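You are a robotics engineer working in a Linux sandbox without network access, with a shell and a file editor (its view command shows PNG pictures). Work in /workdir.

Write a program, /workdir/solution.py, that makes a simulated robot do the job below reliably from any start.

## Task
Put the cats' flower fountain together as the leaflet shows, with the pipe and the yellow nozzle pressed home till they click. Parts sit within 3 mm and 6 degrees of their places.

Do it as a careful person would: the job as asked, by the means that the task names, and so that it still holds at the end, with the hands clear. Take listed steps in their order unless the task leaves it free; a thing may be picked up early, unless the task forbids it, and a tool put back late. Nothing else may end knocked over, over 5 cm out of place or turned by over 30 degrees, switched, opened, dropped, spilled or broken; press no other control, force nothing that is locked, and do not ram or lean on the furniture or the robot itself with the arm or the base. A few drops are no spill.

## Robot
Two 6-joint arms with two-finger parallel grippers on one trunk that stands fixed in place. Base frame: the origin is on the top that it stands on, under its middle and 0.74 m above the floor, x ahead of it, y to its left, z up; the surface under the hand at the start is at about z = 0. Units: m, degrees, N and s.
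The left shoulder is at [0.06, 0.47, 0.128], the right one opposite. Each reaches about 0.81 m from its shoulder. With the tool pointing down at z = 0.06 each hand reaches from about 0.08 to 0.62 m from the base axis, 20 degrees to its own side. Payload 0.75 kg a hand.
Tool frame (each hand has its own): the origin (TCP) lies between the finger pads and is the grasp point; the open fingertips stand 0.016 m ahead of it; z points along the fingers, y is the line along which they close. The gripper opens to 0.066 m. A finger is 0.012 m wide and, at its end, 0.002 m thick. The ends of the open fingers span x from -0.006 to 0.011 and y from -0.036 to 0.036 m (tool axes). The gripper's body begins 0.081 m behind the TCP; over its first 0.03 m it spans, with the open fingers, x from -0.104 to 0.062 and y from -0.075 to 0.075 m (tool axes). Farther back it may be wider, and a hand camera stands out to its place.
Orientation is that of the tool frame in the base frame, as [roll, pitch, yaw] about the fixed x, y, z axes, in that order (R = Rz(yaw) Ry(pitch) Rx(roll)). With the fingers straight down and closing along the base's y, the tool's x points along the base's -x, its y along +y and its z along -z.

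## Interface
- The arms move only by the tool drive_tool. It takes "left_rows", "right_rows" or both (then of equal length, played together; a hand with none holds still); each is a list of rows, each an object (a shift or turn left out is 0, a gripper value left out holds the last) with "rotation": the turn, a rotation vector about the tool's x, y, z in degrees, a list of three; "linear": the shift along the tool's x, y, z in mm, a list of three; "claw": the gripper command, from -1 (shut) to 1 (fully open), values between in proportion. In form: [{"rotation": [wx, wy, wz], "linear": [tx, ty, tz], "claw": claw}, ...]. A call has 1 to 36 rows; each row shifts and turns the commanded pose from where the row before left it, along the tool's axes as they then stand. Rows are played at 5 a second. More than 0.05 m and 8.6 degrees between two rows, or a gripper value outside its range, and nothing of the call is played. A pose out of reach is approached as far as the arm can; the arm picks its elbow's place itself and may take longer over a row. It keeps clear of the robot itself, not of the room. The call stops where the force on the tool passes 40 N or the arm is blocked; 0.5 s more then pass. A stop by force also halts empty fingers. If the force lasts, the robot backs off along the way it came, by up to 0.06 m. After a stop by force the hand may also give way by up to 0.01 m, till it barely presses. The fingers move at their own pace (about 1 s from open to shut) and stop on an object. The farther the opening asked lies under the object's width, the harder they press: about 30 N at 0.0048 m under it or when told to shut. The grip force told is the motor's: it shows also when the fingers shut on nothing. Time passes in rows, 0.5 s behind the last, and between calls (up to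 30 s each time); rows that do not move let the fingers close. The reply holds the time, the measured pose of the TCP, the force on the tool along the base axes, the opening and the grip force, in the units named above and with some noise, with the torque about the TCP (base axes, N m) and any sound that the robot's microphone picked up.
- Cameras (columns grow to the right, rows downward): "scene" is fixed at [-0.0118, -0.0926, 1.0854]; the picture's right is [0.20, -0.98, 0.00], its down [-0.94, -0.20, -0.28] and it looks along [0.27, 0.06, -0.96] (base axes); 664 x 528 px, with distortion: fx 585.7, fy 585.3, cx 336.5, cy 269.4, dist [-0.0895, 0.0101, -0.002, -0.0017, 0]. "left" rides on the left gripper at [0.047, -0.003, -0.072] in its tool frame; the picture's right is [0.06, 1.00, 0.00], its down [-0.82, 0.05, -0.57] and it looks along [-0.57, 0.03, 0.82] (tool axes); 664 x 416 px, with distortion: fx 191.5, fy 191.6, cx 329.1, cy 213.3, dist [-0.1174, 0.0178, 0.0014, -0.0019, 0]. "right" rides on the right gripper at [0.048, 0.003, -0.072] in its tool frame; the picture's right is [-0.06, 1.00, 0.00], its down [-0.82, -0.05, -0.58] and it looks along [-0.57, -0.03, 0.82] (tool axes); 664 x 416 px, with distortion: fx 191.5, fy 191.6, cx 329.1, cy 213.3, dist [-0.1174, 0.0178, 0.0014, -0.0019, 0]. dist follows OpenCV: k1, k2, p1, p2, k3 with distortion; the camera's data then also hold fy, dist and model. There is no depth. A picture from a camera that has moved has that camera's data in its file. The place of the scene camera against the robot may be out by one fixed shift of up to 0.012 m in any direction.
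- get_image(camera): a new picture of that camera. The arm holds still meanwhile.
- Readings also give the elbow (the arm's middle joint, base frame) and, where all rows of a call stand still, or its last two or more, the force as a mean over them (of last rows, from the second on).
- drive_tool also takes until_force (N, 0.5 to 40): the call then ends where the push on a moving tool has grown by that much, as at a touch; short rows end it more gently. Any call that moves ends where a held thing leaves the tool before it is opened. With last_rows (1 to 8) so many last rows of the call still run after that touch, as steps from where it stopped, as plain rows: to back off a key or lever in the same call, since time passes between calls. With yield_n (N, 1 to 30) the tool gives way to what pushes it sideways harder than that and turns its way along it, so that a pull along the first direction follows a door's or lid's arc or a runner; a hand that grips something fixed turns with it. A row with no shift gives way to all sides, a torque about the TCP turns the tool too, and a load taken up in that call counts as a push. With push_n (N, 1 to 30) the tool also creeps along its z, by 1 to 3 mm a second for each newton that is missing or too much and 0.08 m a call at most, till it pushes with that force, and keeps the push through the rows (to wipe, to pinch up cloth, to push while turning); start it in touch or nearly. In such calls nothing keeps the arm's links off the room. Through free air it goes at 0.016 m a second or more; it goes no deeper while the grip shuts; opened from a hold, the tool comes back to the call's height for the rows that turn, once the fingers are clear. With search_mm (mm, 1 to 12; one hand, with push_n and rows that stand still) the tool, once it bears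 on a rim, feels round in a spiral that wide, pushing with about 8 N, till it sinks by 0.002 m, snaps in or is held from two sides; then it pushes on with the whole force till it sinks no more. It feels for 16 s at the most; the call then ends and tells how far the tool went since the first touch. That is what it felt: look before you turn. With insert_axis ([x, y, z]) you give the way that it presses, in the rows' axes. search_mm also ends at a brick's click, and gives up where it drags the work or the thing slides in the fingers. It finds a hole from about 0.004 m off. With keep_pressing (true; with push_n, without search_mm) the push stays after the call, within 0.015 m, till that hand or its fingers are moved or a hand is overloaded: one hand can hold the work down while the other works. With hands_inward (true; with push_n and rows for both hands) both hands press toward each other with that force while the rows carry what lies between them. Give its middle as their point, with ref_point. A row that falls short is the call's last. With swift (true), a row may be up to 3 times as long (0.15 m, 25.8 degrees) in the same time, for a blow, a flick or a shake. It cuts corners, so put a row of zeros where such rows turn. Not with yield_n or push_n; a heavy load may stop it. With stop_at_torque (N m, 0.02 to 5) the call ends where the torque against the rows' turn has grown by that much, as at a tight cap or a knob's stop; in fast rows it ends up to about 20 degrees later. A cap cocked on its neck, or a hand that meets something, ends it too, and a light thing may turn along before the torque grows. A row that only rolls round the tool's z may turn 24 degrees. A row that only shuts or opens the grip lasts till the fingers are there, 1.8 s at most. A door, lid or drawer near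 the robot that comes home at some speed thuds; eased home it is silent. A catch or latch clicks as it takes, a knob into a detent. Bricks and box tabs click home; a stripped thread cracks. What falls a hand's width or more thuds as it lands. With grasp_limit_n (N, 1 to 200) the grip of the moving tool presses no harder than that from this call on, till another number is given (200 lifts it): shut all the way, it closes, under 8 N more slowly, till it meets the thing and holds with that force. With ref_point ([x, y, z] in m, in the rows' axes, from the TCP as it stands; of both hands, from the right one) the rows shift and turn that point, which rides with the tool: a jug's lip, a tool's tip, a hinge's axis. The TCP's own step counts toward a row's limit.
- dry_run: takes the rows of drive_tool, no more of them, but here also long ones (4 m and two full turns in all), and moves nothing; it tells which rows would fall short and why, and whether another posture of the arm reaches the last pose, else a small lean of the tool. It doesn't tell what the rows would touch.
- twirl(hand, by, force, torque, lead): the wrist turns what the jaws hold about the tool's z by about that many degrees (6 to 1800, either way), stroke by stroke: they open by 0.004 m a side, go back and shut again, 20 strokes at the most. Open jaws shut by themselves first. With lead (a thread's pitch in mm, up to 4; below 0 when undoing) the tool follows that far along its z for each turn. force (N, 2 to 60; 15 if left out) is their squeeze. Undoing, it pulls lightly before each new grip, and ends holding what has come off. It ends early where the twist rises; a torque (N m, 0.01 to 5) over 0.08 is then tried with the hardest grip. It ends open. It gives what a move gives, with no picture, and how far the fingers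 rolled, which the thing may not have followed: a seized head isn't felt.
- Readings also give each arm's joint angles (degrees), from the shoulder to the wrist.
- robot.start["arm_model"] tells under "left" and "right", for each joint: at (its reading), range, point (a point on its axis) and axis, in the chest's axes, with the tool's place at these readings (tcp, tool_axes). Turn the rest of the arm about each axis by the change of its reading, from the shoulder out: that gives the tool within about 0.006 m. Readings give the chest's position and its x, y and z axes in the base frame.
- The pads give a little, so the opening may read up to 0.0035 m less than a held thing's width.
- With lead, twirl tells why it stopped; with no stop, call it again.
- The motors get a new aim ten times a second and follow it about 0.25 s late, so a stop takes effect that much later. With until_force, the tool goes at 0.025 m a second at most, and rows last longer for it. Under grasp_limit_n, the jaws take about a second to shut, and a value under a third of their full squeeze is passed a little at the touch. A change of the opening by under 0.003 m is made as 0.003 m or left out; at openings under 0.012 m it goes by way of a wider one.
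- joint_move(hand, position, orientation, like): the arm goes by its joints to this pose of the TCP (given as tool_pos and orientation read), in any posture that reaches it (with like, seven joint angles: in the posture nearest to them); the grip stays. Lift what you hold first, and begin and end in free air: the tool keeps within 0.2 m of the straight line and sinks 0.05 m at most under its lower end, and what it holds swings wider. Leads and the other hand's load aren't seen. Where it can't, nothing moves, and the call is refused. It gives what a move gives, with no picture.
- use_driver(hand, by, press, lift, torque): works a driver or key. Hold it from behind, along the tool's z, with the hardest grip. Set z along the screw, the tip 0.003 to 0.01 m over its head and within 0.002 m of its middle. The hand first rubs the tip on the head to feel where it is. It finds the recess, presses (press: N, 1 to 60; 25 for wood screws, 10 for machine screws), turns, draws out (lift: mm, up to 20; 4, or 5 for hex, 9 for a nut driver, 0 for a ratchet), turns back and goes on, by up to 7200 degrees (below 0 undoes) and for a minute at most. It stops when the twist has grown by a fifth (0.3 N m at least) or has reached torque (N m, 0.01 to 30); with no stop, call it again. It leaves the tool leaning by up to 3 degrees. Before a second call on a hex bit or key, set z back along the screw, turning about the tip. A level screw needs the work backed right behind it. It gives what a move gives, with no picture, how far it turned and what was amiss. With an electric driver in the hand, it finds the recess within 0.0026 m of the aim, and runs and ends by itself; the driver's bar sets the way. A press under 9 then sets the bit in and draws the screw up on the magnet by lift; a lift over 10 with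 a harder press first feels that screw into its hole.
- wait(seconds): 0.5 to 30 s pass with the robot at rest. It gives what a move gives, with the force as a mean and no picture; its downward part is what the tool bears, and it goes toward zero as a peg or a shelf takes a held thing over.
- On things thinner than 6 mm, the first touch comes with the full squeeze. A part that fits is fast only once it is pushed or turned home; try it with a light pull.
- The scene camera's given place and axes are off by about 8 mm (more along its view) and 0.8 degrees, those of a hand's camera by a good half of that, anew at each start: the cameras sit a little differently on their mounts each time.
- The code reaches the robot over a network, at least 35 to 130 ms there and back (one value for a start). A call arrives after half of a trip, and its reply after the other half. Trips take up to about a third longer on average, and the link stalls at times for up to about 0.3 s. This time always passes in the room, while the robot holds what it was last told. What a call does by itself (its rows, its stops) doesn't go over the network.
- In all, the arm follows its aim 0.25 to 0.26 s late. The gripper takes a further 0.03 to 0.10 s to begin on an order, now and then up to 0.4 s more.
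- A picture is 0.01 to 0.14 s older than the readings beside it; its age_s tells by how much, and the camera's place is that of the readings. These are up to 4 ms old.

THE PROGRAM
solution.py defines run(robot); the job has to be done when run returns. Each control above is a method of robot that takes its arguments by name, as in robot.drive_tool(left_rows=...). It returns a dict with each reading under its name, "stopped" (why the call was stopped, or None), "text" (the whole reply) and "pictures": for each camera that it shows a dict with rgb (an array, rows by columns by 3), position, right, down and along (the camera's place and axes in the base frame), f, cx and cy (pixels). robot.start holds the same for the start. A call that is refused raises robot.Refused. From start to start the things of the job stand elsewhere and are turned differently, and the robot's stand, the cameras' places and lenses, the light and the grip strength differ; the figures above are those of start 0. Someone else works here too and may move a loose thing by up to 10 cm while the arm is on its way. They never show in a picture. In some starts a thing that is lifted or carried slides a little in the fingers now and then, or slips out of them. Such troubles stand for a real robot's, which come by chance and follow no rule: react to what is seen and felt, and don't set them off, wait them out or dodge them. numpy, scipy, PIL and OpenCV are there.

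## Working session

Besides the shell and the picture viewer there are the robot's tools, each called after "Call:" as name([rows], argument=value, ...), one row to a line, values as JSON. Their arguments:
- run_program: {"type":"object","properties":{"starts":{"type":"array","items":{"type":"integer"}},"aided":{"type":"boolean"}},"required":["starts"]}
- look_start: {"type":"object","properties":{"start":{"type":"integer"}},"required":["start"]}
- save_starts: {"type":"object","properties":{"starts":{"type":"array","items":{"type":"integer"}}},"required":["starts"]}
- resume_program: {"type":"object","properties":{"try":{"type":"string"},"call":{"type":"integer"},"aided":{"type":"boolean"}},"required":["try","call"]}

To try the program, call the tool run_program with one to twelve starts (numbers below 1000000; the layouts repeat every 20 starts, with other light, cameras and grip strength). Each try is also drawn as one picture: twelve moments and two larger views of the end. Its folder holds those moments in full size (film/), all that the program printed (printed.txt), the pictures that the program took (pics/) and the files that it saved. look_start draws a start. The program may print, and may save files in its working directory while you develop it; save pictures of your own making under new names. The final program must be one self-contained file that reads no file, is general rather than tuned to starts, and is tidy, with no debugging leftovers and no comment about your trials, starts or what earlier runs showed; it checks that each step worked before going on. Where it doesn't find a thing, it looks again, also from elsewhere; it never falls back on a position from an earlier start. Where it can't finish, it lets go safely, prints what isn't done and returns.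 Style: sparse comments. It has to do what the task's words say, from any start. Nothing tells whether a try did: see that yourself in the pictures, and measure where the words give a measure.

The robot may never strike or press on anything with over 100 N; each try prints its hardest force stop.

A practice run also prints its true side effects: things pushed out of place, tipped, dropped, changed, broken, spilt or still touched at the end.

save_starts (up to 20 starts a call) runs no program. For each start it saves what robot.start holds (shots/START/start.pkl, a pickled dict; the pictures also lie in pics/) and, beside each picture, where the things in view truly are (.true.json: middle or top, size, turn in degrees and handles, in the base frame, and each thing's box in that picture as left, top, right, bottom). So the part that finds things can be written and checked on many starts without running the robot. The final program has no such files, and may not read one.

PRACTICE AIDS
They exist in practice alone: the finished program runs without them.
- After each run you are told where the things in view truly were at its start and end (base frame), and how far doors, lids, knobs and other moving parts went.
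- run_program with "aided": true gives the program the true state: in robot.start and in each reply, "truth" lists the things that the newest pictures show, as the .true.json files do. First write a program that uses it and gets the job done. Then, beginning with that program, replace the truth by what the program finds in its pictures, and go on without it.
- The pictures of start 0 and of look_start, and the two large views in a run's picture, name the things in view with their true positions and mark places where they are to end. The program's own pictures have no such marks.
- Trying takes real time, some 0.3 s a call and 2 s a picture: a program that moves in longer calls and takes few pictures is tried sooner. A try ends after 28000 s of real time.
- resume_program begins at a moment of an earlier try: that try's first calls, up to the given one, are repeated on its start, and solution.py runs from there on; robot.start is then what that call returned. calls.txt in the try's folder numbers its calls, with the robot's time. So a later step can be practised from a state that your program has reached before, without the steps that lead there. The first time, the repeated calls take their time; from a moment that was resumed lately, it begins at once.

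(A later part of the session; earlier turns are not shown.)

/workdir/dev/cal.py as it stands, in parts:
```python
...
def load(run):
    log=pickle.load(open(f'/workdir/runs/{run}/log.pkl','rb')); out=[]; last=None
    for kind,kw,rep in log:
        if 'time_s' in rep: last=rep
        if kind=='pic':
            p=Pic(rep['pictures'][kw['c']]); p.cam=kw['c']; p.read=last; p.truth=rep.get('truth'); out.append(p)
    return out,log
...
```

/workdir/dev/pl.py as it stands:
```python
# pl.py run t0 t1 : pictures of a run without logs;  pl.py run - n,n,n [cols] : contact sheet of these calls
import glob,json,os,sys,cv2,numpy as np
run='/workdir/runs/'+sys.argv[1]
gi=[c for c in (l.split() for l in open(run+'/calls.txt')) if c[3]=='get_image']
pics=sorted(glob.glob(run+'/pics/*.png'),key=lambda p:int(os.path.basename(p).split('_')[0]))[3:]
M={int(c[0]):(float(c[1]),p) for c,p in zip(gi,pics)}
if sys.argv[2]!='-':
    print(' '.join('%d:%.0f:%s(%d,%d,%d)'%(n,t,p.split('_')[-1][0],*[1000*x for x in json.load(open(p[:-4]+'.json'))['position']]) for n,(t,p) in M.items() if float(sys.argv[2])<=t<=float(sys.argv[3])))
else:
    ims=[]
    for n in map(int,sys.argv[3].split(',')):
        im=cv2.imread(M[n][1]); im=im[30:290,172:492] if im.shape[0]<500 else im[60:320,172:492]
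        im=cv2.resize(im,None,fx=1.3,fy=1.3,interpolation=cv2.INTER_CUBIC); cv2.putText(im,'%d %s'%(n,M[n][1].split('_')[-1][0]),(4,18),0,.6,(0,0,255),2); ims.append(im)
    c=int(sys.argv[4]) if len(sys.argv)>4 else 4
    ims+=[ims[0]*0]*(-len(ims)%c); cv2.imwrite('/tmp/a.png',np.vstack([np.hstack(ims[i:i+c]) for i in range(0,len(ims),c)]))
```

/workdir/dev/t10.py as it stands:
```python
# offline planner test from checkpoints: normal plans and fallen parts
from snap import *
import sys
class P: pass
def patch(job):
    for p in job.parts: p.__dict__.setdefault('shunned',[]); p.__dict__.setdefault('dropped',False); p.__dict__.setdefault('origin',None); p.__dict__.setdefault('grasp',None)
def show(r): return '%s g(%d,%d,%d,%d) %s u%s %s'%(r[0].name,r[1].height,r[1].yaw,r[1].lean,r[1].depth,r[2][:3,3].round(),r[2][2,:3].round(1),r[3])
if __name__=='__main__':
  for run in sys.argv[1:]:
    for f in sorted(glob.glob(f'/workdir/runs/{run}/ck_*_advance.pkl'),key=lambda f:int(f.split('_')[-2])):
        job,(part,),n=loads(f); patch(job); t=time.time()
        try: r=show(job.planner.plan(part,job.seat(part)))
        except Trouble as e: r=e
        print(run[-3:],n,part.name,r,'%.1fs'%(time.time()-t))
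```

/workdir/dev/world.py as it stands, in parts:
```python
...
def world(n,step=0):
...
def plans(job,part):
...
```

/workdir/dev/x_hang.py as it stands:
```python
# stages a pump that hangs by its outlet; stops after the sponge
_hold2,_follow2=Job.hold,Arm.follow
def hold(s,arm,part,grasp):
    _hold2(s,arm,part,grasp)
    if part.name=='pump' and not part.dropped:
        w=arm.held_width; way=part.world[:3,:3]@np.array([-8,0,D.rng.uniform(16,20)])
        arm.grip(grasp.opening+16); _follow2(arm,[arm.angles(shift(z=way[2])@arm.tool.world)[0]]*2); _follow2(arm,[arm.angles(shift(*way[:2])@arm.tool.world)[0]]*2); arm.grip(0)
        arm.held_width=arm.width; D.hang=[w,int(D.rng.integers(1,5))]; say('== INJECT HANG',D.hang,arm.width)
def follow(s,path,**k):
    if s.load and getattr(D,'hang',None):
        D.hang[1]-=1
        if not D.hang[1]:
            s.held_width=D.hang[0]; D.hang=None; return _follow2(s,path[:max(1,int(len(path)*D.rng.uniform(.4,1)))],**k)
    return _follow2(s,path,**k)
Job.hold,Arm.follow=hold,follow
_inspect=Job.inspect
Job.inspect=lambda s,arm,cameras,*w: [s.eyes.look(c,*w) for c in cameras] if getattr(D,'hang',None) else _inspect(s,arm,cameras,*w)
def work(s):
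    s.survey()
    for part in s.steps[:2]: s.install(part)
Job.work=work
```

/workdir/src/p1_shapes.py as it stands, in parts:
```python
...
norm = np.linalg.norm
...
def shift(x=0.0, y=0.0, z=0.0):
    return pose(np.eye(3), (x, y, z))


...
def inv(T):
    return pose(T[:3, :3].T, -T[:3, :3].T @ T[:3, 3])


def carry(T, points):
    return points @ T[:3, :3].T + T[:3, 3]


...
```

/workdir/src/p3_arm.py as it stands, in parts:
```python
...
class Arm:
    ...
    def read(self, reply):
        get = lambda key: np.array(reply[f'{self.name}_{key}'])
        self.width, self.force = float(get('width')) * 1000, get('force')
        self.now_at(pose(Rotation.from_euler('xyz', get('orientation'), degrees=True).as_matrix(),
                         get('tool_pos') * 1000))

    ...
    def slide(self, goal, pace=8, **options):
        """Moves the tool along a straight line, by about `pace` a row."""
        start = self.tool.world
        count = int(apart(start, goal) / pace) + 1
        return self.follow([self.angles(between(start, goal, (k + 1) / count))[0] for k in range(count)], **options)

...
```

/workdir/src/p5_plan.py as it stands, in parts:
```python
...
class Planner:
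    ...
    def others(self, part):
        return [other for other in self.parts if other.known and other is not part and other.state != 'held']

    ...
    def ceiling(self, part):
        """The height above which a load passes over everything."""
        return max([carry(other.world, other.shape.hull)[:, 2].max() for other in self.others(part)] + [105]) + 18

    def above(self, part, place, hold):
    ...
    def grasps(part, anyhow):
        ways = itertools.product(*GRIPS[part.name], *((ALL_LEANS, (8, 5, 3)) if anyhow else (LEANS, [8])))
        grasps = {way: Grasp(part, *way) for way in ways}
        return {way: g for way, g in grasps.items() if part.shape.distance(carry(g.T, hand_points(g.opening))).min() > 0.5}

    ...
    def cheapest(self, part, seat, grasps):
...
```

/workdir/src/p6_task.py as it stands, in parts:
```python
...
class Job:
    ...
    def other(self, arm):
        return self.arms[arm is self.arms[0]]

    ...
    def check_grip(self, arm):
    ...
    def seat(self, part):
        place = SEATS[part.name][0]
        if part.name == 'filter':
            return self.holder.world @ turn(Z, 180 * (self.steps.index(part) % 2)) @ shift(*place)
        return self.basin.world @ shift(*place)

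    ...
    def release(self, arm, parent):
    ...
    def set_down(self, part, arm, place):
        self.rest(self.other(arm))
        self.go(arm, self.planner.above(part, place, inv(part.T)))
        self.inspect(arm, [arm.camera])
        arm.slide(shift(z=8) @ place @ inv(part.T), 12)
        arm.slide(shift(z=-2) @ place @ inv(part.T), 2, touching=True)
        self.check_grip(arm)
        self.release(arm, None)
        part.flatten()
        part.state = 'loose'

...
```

```bash
cd /workdir && python3 - <<'P'
import pickle,numpy as np,glob
L=pickle.load(open('runs/042_start241/log.pkl','rb'))
for n in (1,44,47,52):
    r=L[n-1][2]; print(n,[(t['name'],[round(x*1000) for x in t['centre']],t['yaw'],t['tilt']) for t in r.get('truth') or [] if 'fount' in t['name'] or t['name'] in('riser pipe','yellow nozzle','intake sponge')])
for f in sorted(glob.glob('runs/0[23]*_*/log.pkl')):
    try: L=pickle.load(open(f,'rb'))
    except Exception: continue
    last={}
    for i,(k,kw,r) in enumerate(L):
        if k!='get_image': continue
        for t in r.get('truth') or []:
            if t['name']=='flower fountain tray':
                s=t['centre'][1]>0; c=np.array(t['centre'])*1000
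                if s in last and np.linalg.norm(c-last[s][0])>6: print(f,i+1,last[s],c,t['yaw'])
                last[s]=(c,t['yaw'])
P
python3 dev/pl.py 042_start241 - 44,47,52,58 2
```

```text
1 [('fountain basin', [280, -30, 43], -154.0, 0), ('fountain pump', [259, 356, 26], -90.0, 0), ('intake sponge', [259, 289, 20], -90.0, 0), ('fountain cover', [392, 292, 19], -90.0, 0), ('fountain flower', [263, 162, 14], -90.0, 0), ('riser pipe', [258, 229, 54], -90.0, 0), ('yellow nozzle', [363, 152, 14], -90.0, 0), ('flower fountain tray', [344, 264, 13], -90.0, 0), ('flower fountain leaflet', [614, 25, 133], -93.0, 0), ('flower fountain tray', [346, -381, 8], -83.0, 0)]
44 [('fountain basin', [280, -30, 43], -154.0, 0), ('fountain pump', [262, 356, 52], -92.0, 0), ('intake sponge', [259, 289, 20], -90.0, 0), ('fountain cover', [392, 292, 19], -90.0, 0), ('fountain flower', [263, 162, 14], -90.0, 0), ('riser pipe', [258, 229, 54], -90.0, 0), ('yellow nozzle', [363, 152, 14], -90.0, 0), ('flower fountain tray', [344, 264, 13], -90.0, 0), ('flower fountain tray', [346, -381, 8], -83.0, 0)]
47 [('fountain basin', [280, -30, 43], -154.0, 0), ('fountain pump', [264, -37, 113], -155.0, 7), ('intake sponge', [229, 242, 20], -82.0, 0), ('fountain cover', [360, 261, 19], -82.0, 0), ('fountain flower', [252, 115, 14], -82.0, 0), ('riser pipe', [239, 187, 54], -71.0, 7), ('yellow nozzle', [353, 119, 14], -82.0, 0), ('flower fountain tray', [346, -381, 8], -83.0, 0), ('flower fountain tray', [316, 229, 13], -82.0, 0), ('flower fountain leaflet', [614, 25, 133], -93.0, 0)]
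52 [('fountain basin', [280, -30, 43], -154.0, 0), ('fountain pump', [252, 355, 141], -91.0, 5), ('intake sponge', [229, 242, 20], -82.0, 0), ('fountain cover', [360, 261, 19], -82.0, 0), ('fountain flower', [252, 115, 14], -82.0, 0), ('riser pipe', [239, 187, 54], -71.0, 7), ('yellow nozzle', [353, 119, 14], -82.0, 0), ('flower fountain tray', [316, 229, 13], -82.0, 0), ('flower fountain tray', [346, -381, 8], -83.0, 0)]
```

View /tmp/a.png

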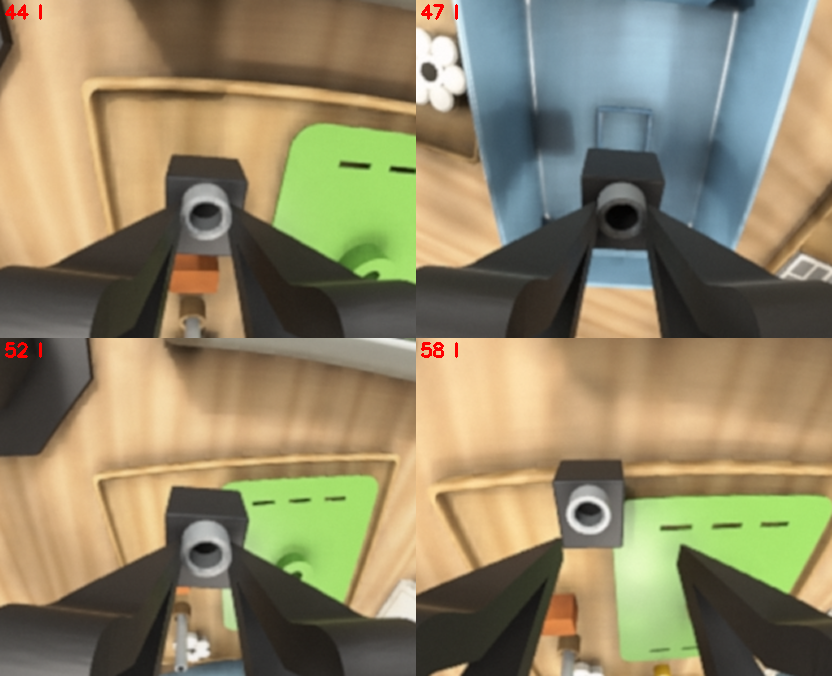

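```bash
cd /workdir && cp -r src src_042 && python3 - <<'P'
p='src/p5_plan.py'; s=open(p).read()
old='''        """The height above which a load passes over everything."""
        return max([carry(other.world, other.shape.hull)[:, 2].max() for other in self.others(part)] + [105]) + 18
'''
new='''        """The height above which a load passes over everything; the pump can slide far down and still hang on."""
        margin = 40 if part and part.name == 'pump' else 18
        return max([carry(other.world, other.shape.hull)[:, 2].max() for other in self.others(part)] + [105]) + margin
'''
assert old in s; open(p,'w').write(s.replace(old,new))
p='src/p6_task.py'; s=open(p).read()
old='''        arm.slide(shift(z=-2) @ place @ inv(part.T), 2, touching=True)
        self.check_grip(arm)
        self.release(arm, None)
'''
new='''        for height in (3, -2):
            if arm.force[2] < 12:
                arm.slide(shift(z=height) @ place @ inv(part.T), 2, touching=True)
        self.check_grip(arm)
        self.release(arm, None)
'''
assert old in s; open(p,'w').write(s.replace(old,new))
P
cat dev/build.py; ls -t dev | head -20; grep -l "planner.plan\|\.plan(" dev/*.py
```

```text
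# build.py [final] | - [expfile] | run_start:call[,run_start:call...] expfile
import sys,glob,base64,zlib,pickle
s=''.join(open(f).read() for f in sorted(glob.glob('/workdir/src/p[1-9]*.py')))
a=sys.argv[1:]
if a!=['final']:
    s+=open('/workdir/dev/wrap.py').read(); R={}
    for spec in a[0].split(',') if a and a[0]!='-' else []:
        run,n=spec.split(':'); run='/workdir/runs/'+run.replace('_','_start'); f=sorted(glob.glob(f'{run}/ck_{n}_*.pkl'))[0]
        t=[l[2]['time_s'] for l in pickle.load(open(run+'/log.pkl','rb'))[:int(n)] if 'time_s' in l[2]][-1]
        R[t]=base64.b64encode(zlib.compress(open(f,'rb').read())).decode(); print(f,t)
    s+='RESUME=%r\n'%R
    if len(a)>1: s+=open(a[1]).read()
open('/workdir/solution.py','w').write(s); compile(s,'s','exec')
x_hang.py
wrap.py
pl.py
x_weakres.py
x_straddle.py
t22.py
noz.py
x_install.py
x_weak.py
noz5.py
end2.py
noz4.py
noz3.py
noz2.py
x_cover.py
z10.py
z9.py
z8b.py
z8.py
tz.py
dev/t10.py
dev/t11.py
dev/t12.py
dev/t18.py
dev/t5.py
dev/world.py
dev/z5.py
dev/z7.py
```

```bash
cd /workdir && cat dev/world.py; cat dev/t18.py; cat dev/z7.py; ls shots | tr '\n' ' '
```

```text
# a Job with all parts at their true places, for offline planner tests
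from lib import *
import json,sys,time
NAMES={'fountain basin':'basin','fountain pump':'pump','intake sponge':'sponge','filter holder':'holder','carbon filter':'filter','fountain cover':'cover','fountain flower':'flower','riser pipe':'pipe','yellow nozzle':'nozzle','flower fountain tray':'tray'}
def truth(n):
    th=[]
    for f in glob.glob(f'/workdir/shots/{n}/pics/*.true.json'):
        t=json.load(open(f)); t=t if isinstance(t,list) else t['things']
        th+=[x for x in t if not any(x['name']==y['name'] and x['centre']==y['centre'] for y in th)]
    return th
def world(n,step=0):
    class R: start=pickle.load(open(f'/workdir/shots/{n}/start.pkl','rb'))
    job=Job(R); th=truth(n)
    for p in job.parts[:-1]:
        c=sorted([t for t in th if NAMES.get(t['name'])==p.name],key=lambda t:-t['centre'][1])
        if not c: return None
        t=c[0]; th.remove(t)
        p.T=shift(t['centre'][0]*1000,t['centre'][1]*1000,0 if p.name in('basin','tray') else 5)@turn(Z,t['yaw']); p.known=True
    job.cup.T,job.cup.known=job.pipe.T,True
    for p in job.steps[:step]: p.T=job.seat(p); p.state='seated'; job.done.append(p)
    return job
def brief(r): return '%s(%d,%d,%d,%d)>%s'%(r[0].name[0],r[1].height,r[1].yaw,r[1].lean,r[1].depth,'SEAT' if r[3] else '%.0f,%.0f t%.0f'%(*r[2][:2,3],tilt_of(r[2])))
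def plans(job,part):
    out=''; keep=part.T
    for i in range(4):
        try: r=job.planner.plan(part,job.seat(part))
        except Trouble as e: out+=' NONE'; break
        out+=' | '+brief(r)
        if r[3]: break
        part.T=r[2]
    part.T=keep
    return out
from t10 import *
for spec in sys.argv[1:]:
    run,n=spec.split(':'); f=glob.glob(f'/workdir/runs/{run.replace("_","_start")}/ck_{n}_advance.pkl')[0]
    job,(part,),n=loads(f); t=time.time()
    for i in range(4):
        try: r=job.planner.plan(part,job.seat(part)); print(spec,show(r),'%.1fs'%(time.time()-t))
        except Trouble as e: print(spec,e); break
        if r[3]: break
        part.T=r[2]; part.state='loose'; part.parent=None
from snap import *
import time
for n in (862,887,935,983):
    job,a,_=loads(f'/workdir/runs/024_start168/ck_{n}_advance.pkl',Mock()); part=a[0]
    for k in range(4):
        t=time.time()
        arm,g,place,home=job.planner.plan(part,job.seat(part))
        print(n,'tilt %.0f'%tilt_of(part.world),arm.name,g.yaw,g.lean,g.depth,'->',place[:3,3].round(),'%.0f'%tilt_of(place),home,'%.0fs'%(time.time()-t))
        if home: break
        part.reset(None,shift(z=-part.shape.lowest(place))@place,spread(1,1,1,1))
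0 1 10 11 12 13 14 15 16 17 18 19 2 3 4 5 6 7 8 9 
```

```bash
cd /workdir/dev && cat > z11.py <<'P'
from world import *
import world as W
for n in range(20):
    job=world(n)
    if not job: print(n,'?'); continue
    out=[]
    for margin in (18,40):
        def ceiling(s,part,margin=margin):
            m=margin if part and part.name=='pump' else 18
            return max([carry(o.world,o.shape.hull)[:,2].max() for o in s.others(part)]+[105])+m
        Planner.ceiling=ceiling
        p=job.pump
        c=job.planner.cheapest(p,job.seat(p),job.planner.grasps(p,False))
        out.append('%.1f %s'%(c[0],plans(job,p)))
    print(n,*out,sep='   ')
P
python3 z11.py
```

```text
0   8.7  | l(24,180,20,8)>SEAT   10.2  | l(24,180,20,8)>SEAT
1   5.4  | l(24,90,10,8)>SEAT   5.5  | l(24,90,10,8)>SEAT
2   8.9  | l(24,0,0,8)>180,0 t0 | r(24,90,0,8)>SEAT   10.5  | l(24,0,0,8)>180,40 t0 | r(24,0,10,8)>SEAT
3   7.3  | l(24,90,-10,8)>SEAT   9.2  | l(24,90,0,8)>150,0 t0 | r(24,180,0,8)>SEAT
4   9.0  | l(24,90,0,8)>180,0 t0 | r(24,0,0,8)>SEAT   9.0  | l(24,90,0,8)>180,0 t0 | r(24,0,0,8)>SEAT
5   6.8  | l(24,180,10,8)>SEAT   8.5  | l(24,180,20,8)>SEAT
6   0.4  | l(24,90,0,8)>SEAT   0.4  | l(24,90,0,8)>SEAT
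7   0.6  | l(24,90,0,8)>SEAT   0.6  | l(24,90,0,8)>SEAT
8   10.6  | l(24,90,0,8)>180,40 t0 | r(24,0,10,8)>SEAT   11.1  | l(24,90,0,8)>210,0 t0 | r(24,270,-10,8)>SEAT
9   9.6  | l(24,90,0,8)>150,40 t0 | r(24,90,0,8)>SEAT   10.0  | l(24,90,0,8)>150,40 t0 | r(24,0,0,8)>SEAT
10   2.1  | l(24,180,10,8)>SEAT   2.3  | l(24,180,10,8)>SEAT
11   9.1  | l(24,0,0,8)>270,0 t0 | r(24,0,0,8)>SEAT   9.2  | l(24,0,0,8)>240,0 t0 | r(24,0,0,8)>SEAT
12   8.0  | l(24,180,-10,8)>SEAT   9.2  | l(24,90,0,8)>150,40 t0 | r(24,180,0,8)>SEAT
13   8.6  | l(24,90,0,8)>150,0 t0 | r(24,270,0,8)>SEAT   8.6  | l(24,90,0,8)>150,0 t0 | r(24,270,0,8)>SEAT
14   8.8  | l(24,90,0,8)>210,0 t0 | r(24,180,0,8)>SEAT   9.9  | l(24,90,0,8)>240,40 t0 | r(24,180,10,8)>SEAT
15   9.1  | l(24,90,0,8)>180,0 t0 | r(24,0,0,8)>SEAT   9.1  | l(24,90,0,8)>180,0 t0 | r(24,0,0,8)>SEAT
16   8.7  | l(24,90,0,8)>150,0 t0 | r(24,180,0,8)>SEAT   8.9  | l(24,90,0,8)>150,0 t0 | r(24,180,0,8)>SEAT
17   11.0  | l(24,90,0,8)>210,0 t0 | r(24,0,-10,8)>SEAT   11.2  | l(24,90,0,8)>150,40 t0 | r(24,90,-10,8)>SEAT
18   9.1  | l(24,90,0,8)>240,0 t0 | r(24,90,0,8)>SEAT   9.1  | l(24,90,0,8)>240,0 t0 | r(24,90,0,8)>SEAT
19   8.8  | l(24,270,10,8)>SEAT   9.6  | l(24,270,10,8)>SEAT
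```

```bash
cd /workdir && python3 dev/build.py - dev/x_hang.py && echo ok
```

```text
ok
```

Call:
run_program(starts=[241,246,253,263], aided=true)

```text
start 241: the program ran to its end; ended at 252 s after 141 calls; force stops 0; side effects: none; picture: runs/043_start241/film.png
truly, at the start (base frame, m): fountain basin middle [0.28, -0.03, 0.043], turned -154.0 degrees; fountain pump middle [0.259, 0.356, 0.026], turned -90.0 degrees; intake sponge middle [0.259, 0.289, 0.02], turned -90.0 degrees; filter holder middle [0.391, -0.375, 0.019], turned -83.0 degrees; carbon filter middle [0.25, -0.325, 0.017], turned 7.0 degrees; carbon filter middle [0.268, -0.46, 0.017], turned 7.0 degrees; fountain cover middle [0.392, 0.292, 0.019], turned -90.0 degrees; fountain flower middle [0.263, 0.162, 0.014], turned -90.0 degrees; riser pipe middle [0.258, 0.229, 0.054], turned -90.0 degrees; yellow nozzle middle [0.363, 0.152, 0.014], turned -90.0 degrees; flower fountain tray middle [0.344, 0.264, 0.013], turned -90.0 degrees; green shorts middle [0.365, 0.562, 0.036], its own corners (two of the hem, then the upper outer ends) [[0.404, 0.61, 0.005], [0.294, 0.59, 0.005], [0.277, 0.613, 0.03], [0.407, 0.653, 0.009]], the middle of its top edge [0.279, 0.57, 0.049], 19% lying open; clothes basket middle [0.355, 0.56, 0.043], turned -90.0 degrees; flower fountain leaflet middle [0.614, 0.025, 0.133], turned -93.0 degrees; flower fountain tray middle [0.346, -0.381, 0.008], turned -83.0 degrees
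truly, at the end (base frame, m): fountain basin middle [0.28, -0.03, 0.043], turned -154.0 degrees; fountain pump middle [0.272, -0.034, 0.027], turned -154.0 degrees; intake sponge middle [0.239, -0.051, 0.021], turned -154.0 degrees; filter holder middle [0.391, -0.375, 0.019], turned -83.0 degrees; carbon filter middle [0.25, -0.325, 0.017], turned 7.0 degrees; carbon filter middle [0.268, -0.46, 0.017], turned 7.0 degrees; fountain cover middle [0.392, 0.292, 0.019], turned -90.0 degrees; fountain flower middle [0.263, 0.162, 0.014], turned -90.0 degrees; riser pipe middle [0.258, 0.229, 0.054], turned -90.0 degrees; yellow nozzle middle [0.363, 0.152, 0.014], turned -90.0 degrees; green shorts middle [0.365, 0.562, 0.036], its own corners (two of the hem, then the upper outer ends) [[0.404, 0.61, 0.005], [0.294, 0.59, 0.005], [0.277, 0.613, 0.03], [0.407, 0.653, 0.009]], the middle of its top edge [0.279, 0.57, 0.049], 19% lying open; flower fountain tray middle [0.346, -0.381, 0.008], turned -83.0 degrees; clothes basket middle [0.355, 0.56, 0.043], turned -90.0 degrees; flower fountain tray middle [0.344, 0.264, 0.013], turned -90.0 degrees
Trouble with the pump: the pump has slipped in the fingers.
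The fountain is put together.
calls 141 t 252.3 cpu 46

start 246: the program ran to its end; ended at 301 s after 159 calls; force stops 0; side effects: none; picture: runs/043_start246/film.png
truly, at the start (base frame, m): fountain basin middle [0.288, 0.061, 0.043], turned -99.0 degrees; fountain pump middle [0.265, 0.463, 0.026], turned -91.0 degrees; intake sponge middle [0.263, 0.396, 0.02], turned -91.0 degrees; filter holder middle [0.396, -0.271, 0.019], turned -86.0 degrees; carbon filter middle [0.258, -0.212, 0.017], turned 4.0 degrees; carbon filter middle [0.267, -0.348, 0.017], turned 4.0 degrees; fountain cover middle [0.396, 0.396, 0.019], turned -91.0 degrees; fountain flower middle [0.265, 0.269, 0.014], turned -91.0 degrees; riser pipe middle [0.262, 0.336, 0.054], turned -91.0 degrees; yellow nozzle middle [0.365, 0.257, 0.014], turned -91.0 degrees; flower fountain tray middle [0.347, 0.369, 0.013], turned -91.0 degrees; flower fountain tray middle [0.351, -0.274, 0.008], turned -86.0 degrees; green shorts middle [0.364, 0.662, 0.036], its own corners (two of the hem, then the upper outer ends) [[0.404, 0.71, 0.005], [0.294, 0.691, 0.005], [0.277, 0.713, 0.03], [0.407, 0.753, 0.009]], the middle of its top edge [0.279, 0.67, 0.049], 19% lying open; clothes basket middle [0.355, 0.66, 0.043], turned -90.0 degrees
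truly, at the end (base frame, m): fountain basin middle [0.288, 0.061, 0.043], turned -99.0 degrees; fountain pump middle [0.287, 0.054, 0.027], turned -98.0 degrees; intake sponge middle [0.282, 0.015, 0.021], turned -99.0 degrees; filter holder middle [0.396, -0.271, 0.019], turned -86.0 degrees; carbon filter middle [0.258, -0.212, 0.017], turned 4.0 degrees; carbon filter middle [0.267, -0.348, 0.017], turned 4.0 degrees; fountain cover middle [0.396, 0.396, 0.019], turned -91.0 degrees; fountain flower middle [0.265, 0.269, 0.014], turned -91.0 degrees; riser pipe middle [0.262, 0.336, 0.054], turned -91.0 degrees; yellow nozzle middle [0.365, 0.257, 0.014], turned -91.0 degrees; flower fountain tray middle [0.347, 0.369, 0.013], turned -91.0 degrees; flower fountain tray middle [0.351, -0.274, 0.008], turned -86.0 degrees; green shorts middle [0.364, 0.662, 0.036], its own corners (two of the hem, then the upper outer ends) [[0.404, 0.71, 0.005], [0.294, 0.691, 0.005], [0.277, 0.713, 0.03], [0.407, 0.753, 0.009]], the middle of its top edge [0.279, 0.67, 0.049], 19% lying open; clothes basket middle [0.355, 0.66, 0.043], turned -90.0 degrees
Trouble with the pump: the pump has slipped in the fingers.
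Trouble with the pump: the pump is not where it was.
The fountain is put together.
calls 159 t 300.7 cpu 66

start 253: the program ran to its end; ended at 401 s after 211 calls; force stops 0; side effects: none; picture: runs/043_start253/film.png
truly, at the start (base frame, m): fountain basin middle [0.346, -0.062, 0.043], turned 172.0 degrees; fountain pump middle [0.265, 0.303, 0.026], turned -92.0 degrees; intake sponge middle [0.263, 0.237, 0.02], turned -92.0 degrees; filter holder middle [0.395, -0.39, 0.019], turned -94.0 degrees; carbon filter middle [0.267, -0.313, 0.017], turned -4.0 degrees; carbon filter middle [0.258, -0.448, 0.017], turned -4.0 degrees; fountain cover middle [0.396, 0.234, 0.019], turned -92.0 degrees; fountain flower middle [0.262, 0.109, 0.014], turned -92.0 degrees; riser pipe middle [0.26, 0.177, 0.054], turned -92.0 degrees; yellow nozzle middle [0.362, 0.095, 0.014], turned -92.0 degrees; flower fountain tray middle [0.346, 0.208, 0.013], turned -92.0 degrees; flower fountain leaflet middle [0.628, -0.084, 0.133], turned -90.0 degrees; flower fountain tray middle [0.35, -0.387, 0.008], turned -94.0 degrees; green shorts middle [0.365, 0.512, 0.036], its own corners (two of the hem, then the upper outer ends) [[0.404, 0.56, 0.005], [0.294, 0.54, 0.005], [0.277, 0.563, 0.03], [0.407, 0.603, 0.009]], the middle of its top edge [0.279, 0.52, 0.049], 19% lying open; clothes basket middle [0.355, 0.51, 0.043], turned -90.0 degrees
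truly, at the end (base frame, m): fountain basin middle [0.346, -0.062, 0.043], turned 172.0 degrees; fountain pump middle [0.338, -0.061, 0.027], turned 172.0 degrees; intake sponge middle [0.3, -0.056, 0.021], turned -8.0 degrees; filter holder middle [0.395, -0.39, 0.019], turned -94.0 degrees; carbon filter middle [0.267, -0.313, 0.017], turned -4.0 degrees; carbon filter middle [0.258, -0.448, 0.017], turned -4.0 degrees; fountain cover middle [0.396, 0.234, 0.019], turned -92.0 degrees; fountain flower middle [0.262, 0.109, 0.014], turned -92.0 degrees; riser pipe middle [0.26, 0.177, 0.054], turned -92.0 degrees; yellow nozzle middle [0.362, 0.095, 0.014], turned -92.0 degrees; green shorts middle [0.365, 0.512, 0.036], its own corners (two of the hem, then the upper outer ends) [[0.404, 0.56, 0.005], [0.294, 0.54, 0.005], [0.277, 0.563, 0.03], [0.407, 0.603, 0.009]], the middle of its top edge [0.279, 0.52, 0.049], 19% lying open; clothes basket middle [0.355, 0.51, 0.043], turned -90.0 degrees; flower fountain tray middle [0.35, -0.387, 0.008], turned -94.0 degrees; flower fountain tray middle [0.347, 0.208, 0.013], turned -92.0 degrees
Trouble with the pump: the pump is not where it was.
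Trouble with the pump: the pump has slipped in the fingers.
The fountain is put together.
calls 211 t 400.7 cpu 83

start 263: the program ran to its end; ended at 296 s after 163 calls; force stops 0; side effects: none; picture: runs/043_start263/film.png
truly, at the start (base frame, m): fountain basin middle [0.314, -0.039, 0.043], turned -6.0 degrees; fountain pump middle [0.276, 0.359, 0.026], turned -91.0 degrees; intake sponge middle [0.275, 0.292, 0.02], turned -91.0 degrees; filter holder middle [0.393, -0.375, 0.019], turned -92.0 degrees; carbon filter middle [0.262, -0.302, 0.017], turned -2.0 degrees; carbon filter middle [0.258, -0.438, 0.017], turned -2.0 degrees; fountain cover middle [0.409, 0.293, 0.019], turned -91.0 degrees; fountain flower middle [0.279, 0.165, 0.014], turned -91.0 degrees; riser pipe middle [0.275, 0.232, 0.054], turned -91.0 degrees; yellow nozzle middle [0.379, 0.154, 0.014], turned -91.0 degrees; flower fountain tray middle [0.36, 0.266, 0.013], turned -91.0 degrees; flower fountain leaflet middle [0.626, -0.057, 0.133], turned -90.0 degrees; green shorts middle [0.365, 0.562, 0.036], its own corners (two of the hem, then the upper outer ends) [[0.404, 0.61, 0.005], [0.294, 0.59, 0.005], [0.277, 0.613, 0.03], [0.407, 0.653, 0.009]], the middle of its top edge [0.279, 0.57, 0.049], 19% lying open; clothes basket middle [0.355, 0.56, 0.043], turned -90.0 degrees; flower fountain tray middle [0.348, -0.373, 0.008], turned -92.0 degrees
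truly, at the end (base frame, m): fountain basin middle [0.314, -0.039, 0.043], turned -6.0 degrees; fountain pump middle [0.322, -0.04, 0.027], turned -6.0 degrees; intake sponge middle [0.36, -0.044, 0.021], turned -6.0 degrees; filter holder middle [0.393, -0.375, 0.019], turned -92.0 degrees; carbon filter middle [0.262, -0.302, 0.017], turned -2.0 degrees; carbon filter middle [0.258, -0.438, 0.017], turned -2.0 degrees; fountain cover middle [0.409, 0.293, 0.019], turned -91.0 degrees; fountain flower middle [0.279, 0.165, 0.014], turned -91.0 degrees; riser pipe middle [0.275, 0.232, 0.054], turned -91.0 degrees; yellow nozzle middle [0.379, 0.154, 0.014], turned -91.0 degrees; green shorts middle [0.365, 0.562, 0.036], its own corners (two of the hem, then the upper outer ends) [[0.404, 0.61, 0.005], [0.294, 0.59, 0.005], [0.277, 0.613, 0.03], [0.407, 0.653, 0.009]], the middle of its top edge [0.279, 0.57, 0.049], 19% lying open; clothes basket middle [0.355, 0.56, 0.043], turned -90.0 degrees; flower fountain tray middle [0.348, -0.373, 0.008], turned -92.0 degrees; flower fountain tray middle [0.36, 0.266, 0.013], turned -91.0 degrees
Trouble with the pump: the pump has slipped in the fingers.
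The fountain is put together.
calls 163 t 296.1 cpu 49
```

```bash
cd /workdir && python3 dev/build.py final && awk 'length>130' solution.py | wc -l && cp solution.py final_044.py && grep -n "open(\|pickle\|truth\|imwrite" solution.py; wc -l solution.py; cat dev/end.py
```

```text
0
1895 solution.py
# end.py glob: last true pose of each part against its seat
import sys,glob,pickle,numpy as np
NAMES={'fountain basin':'basin','fountain pump':'pump','intake sponge':'sponge','filter holder':'holder','carbon filter':'filter','fountain cover':'cover','fountain flower':'flower','riser pipe':'pipe','yellow nozzle':'nozzle'}
SE={'pump':(8,0,26.5,360),'sponge':(47,0,21,180),'pipe':(0,0,85,0),'holder':(0,0,67.7,180),'filter':(56.5,0,70,180),'cover':(0,0,93,180),'flower':(0,0,116,0),'nozzle':(0,0,135,0)}
for run in sorted(glob.glob('/workdir/runs/'+sys.argv[1])):
    L=pickle.load(open(run+'/log.pkl','rb')); B=None; last={}; snaps=0
    for k,kw,r in L:
        snaps+=str(r.get('heard')).count('snap')
        if k!='get_image': continue
        for t in r.get('truth',[]):
            if t['name']=='fountain basin': B=t
        for t in r.get('truth',[]):
            n=NAMES.get(t['name'])
            if n in SE and B:
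                a=np.radians(B['yaw']); d=(np.array(t['centre'])-B['centre'])*1e3; x,y=d[0]*np.cos(a)+d[1]*np.sin(a),-d[0]*np.sin(a)+d[1]*np.cos(a); s=SE[n]
                key=n
                if n=='filter':
                    if np.hypot(x,y)>110: continue
                    key+='+-'[int(x<0)]; x=abs(x)
                last[key]=(x-s[0],y-s[1],t['centre'][2]*1e3-s[2],(t['yaw']-B['yaw']+s[3]/2)%s[3]-s[3]/2 if s[3] else 0,t['tilt'])
    bad=[k+'(%.0f %.0f %.0f y%.0f t%d)'%v for k,v in last.items() if np.linalg.norm(v[:3])>2.6 or abs(v[3])>3 or v[4]>2]
    print(run[-12:],'snaps',snaps,'' if len(last)==9 else 'only %d'%len(last),*bad)
```

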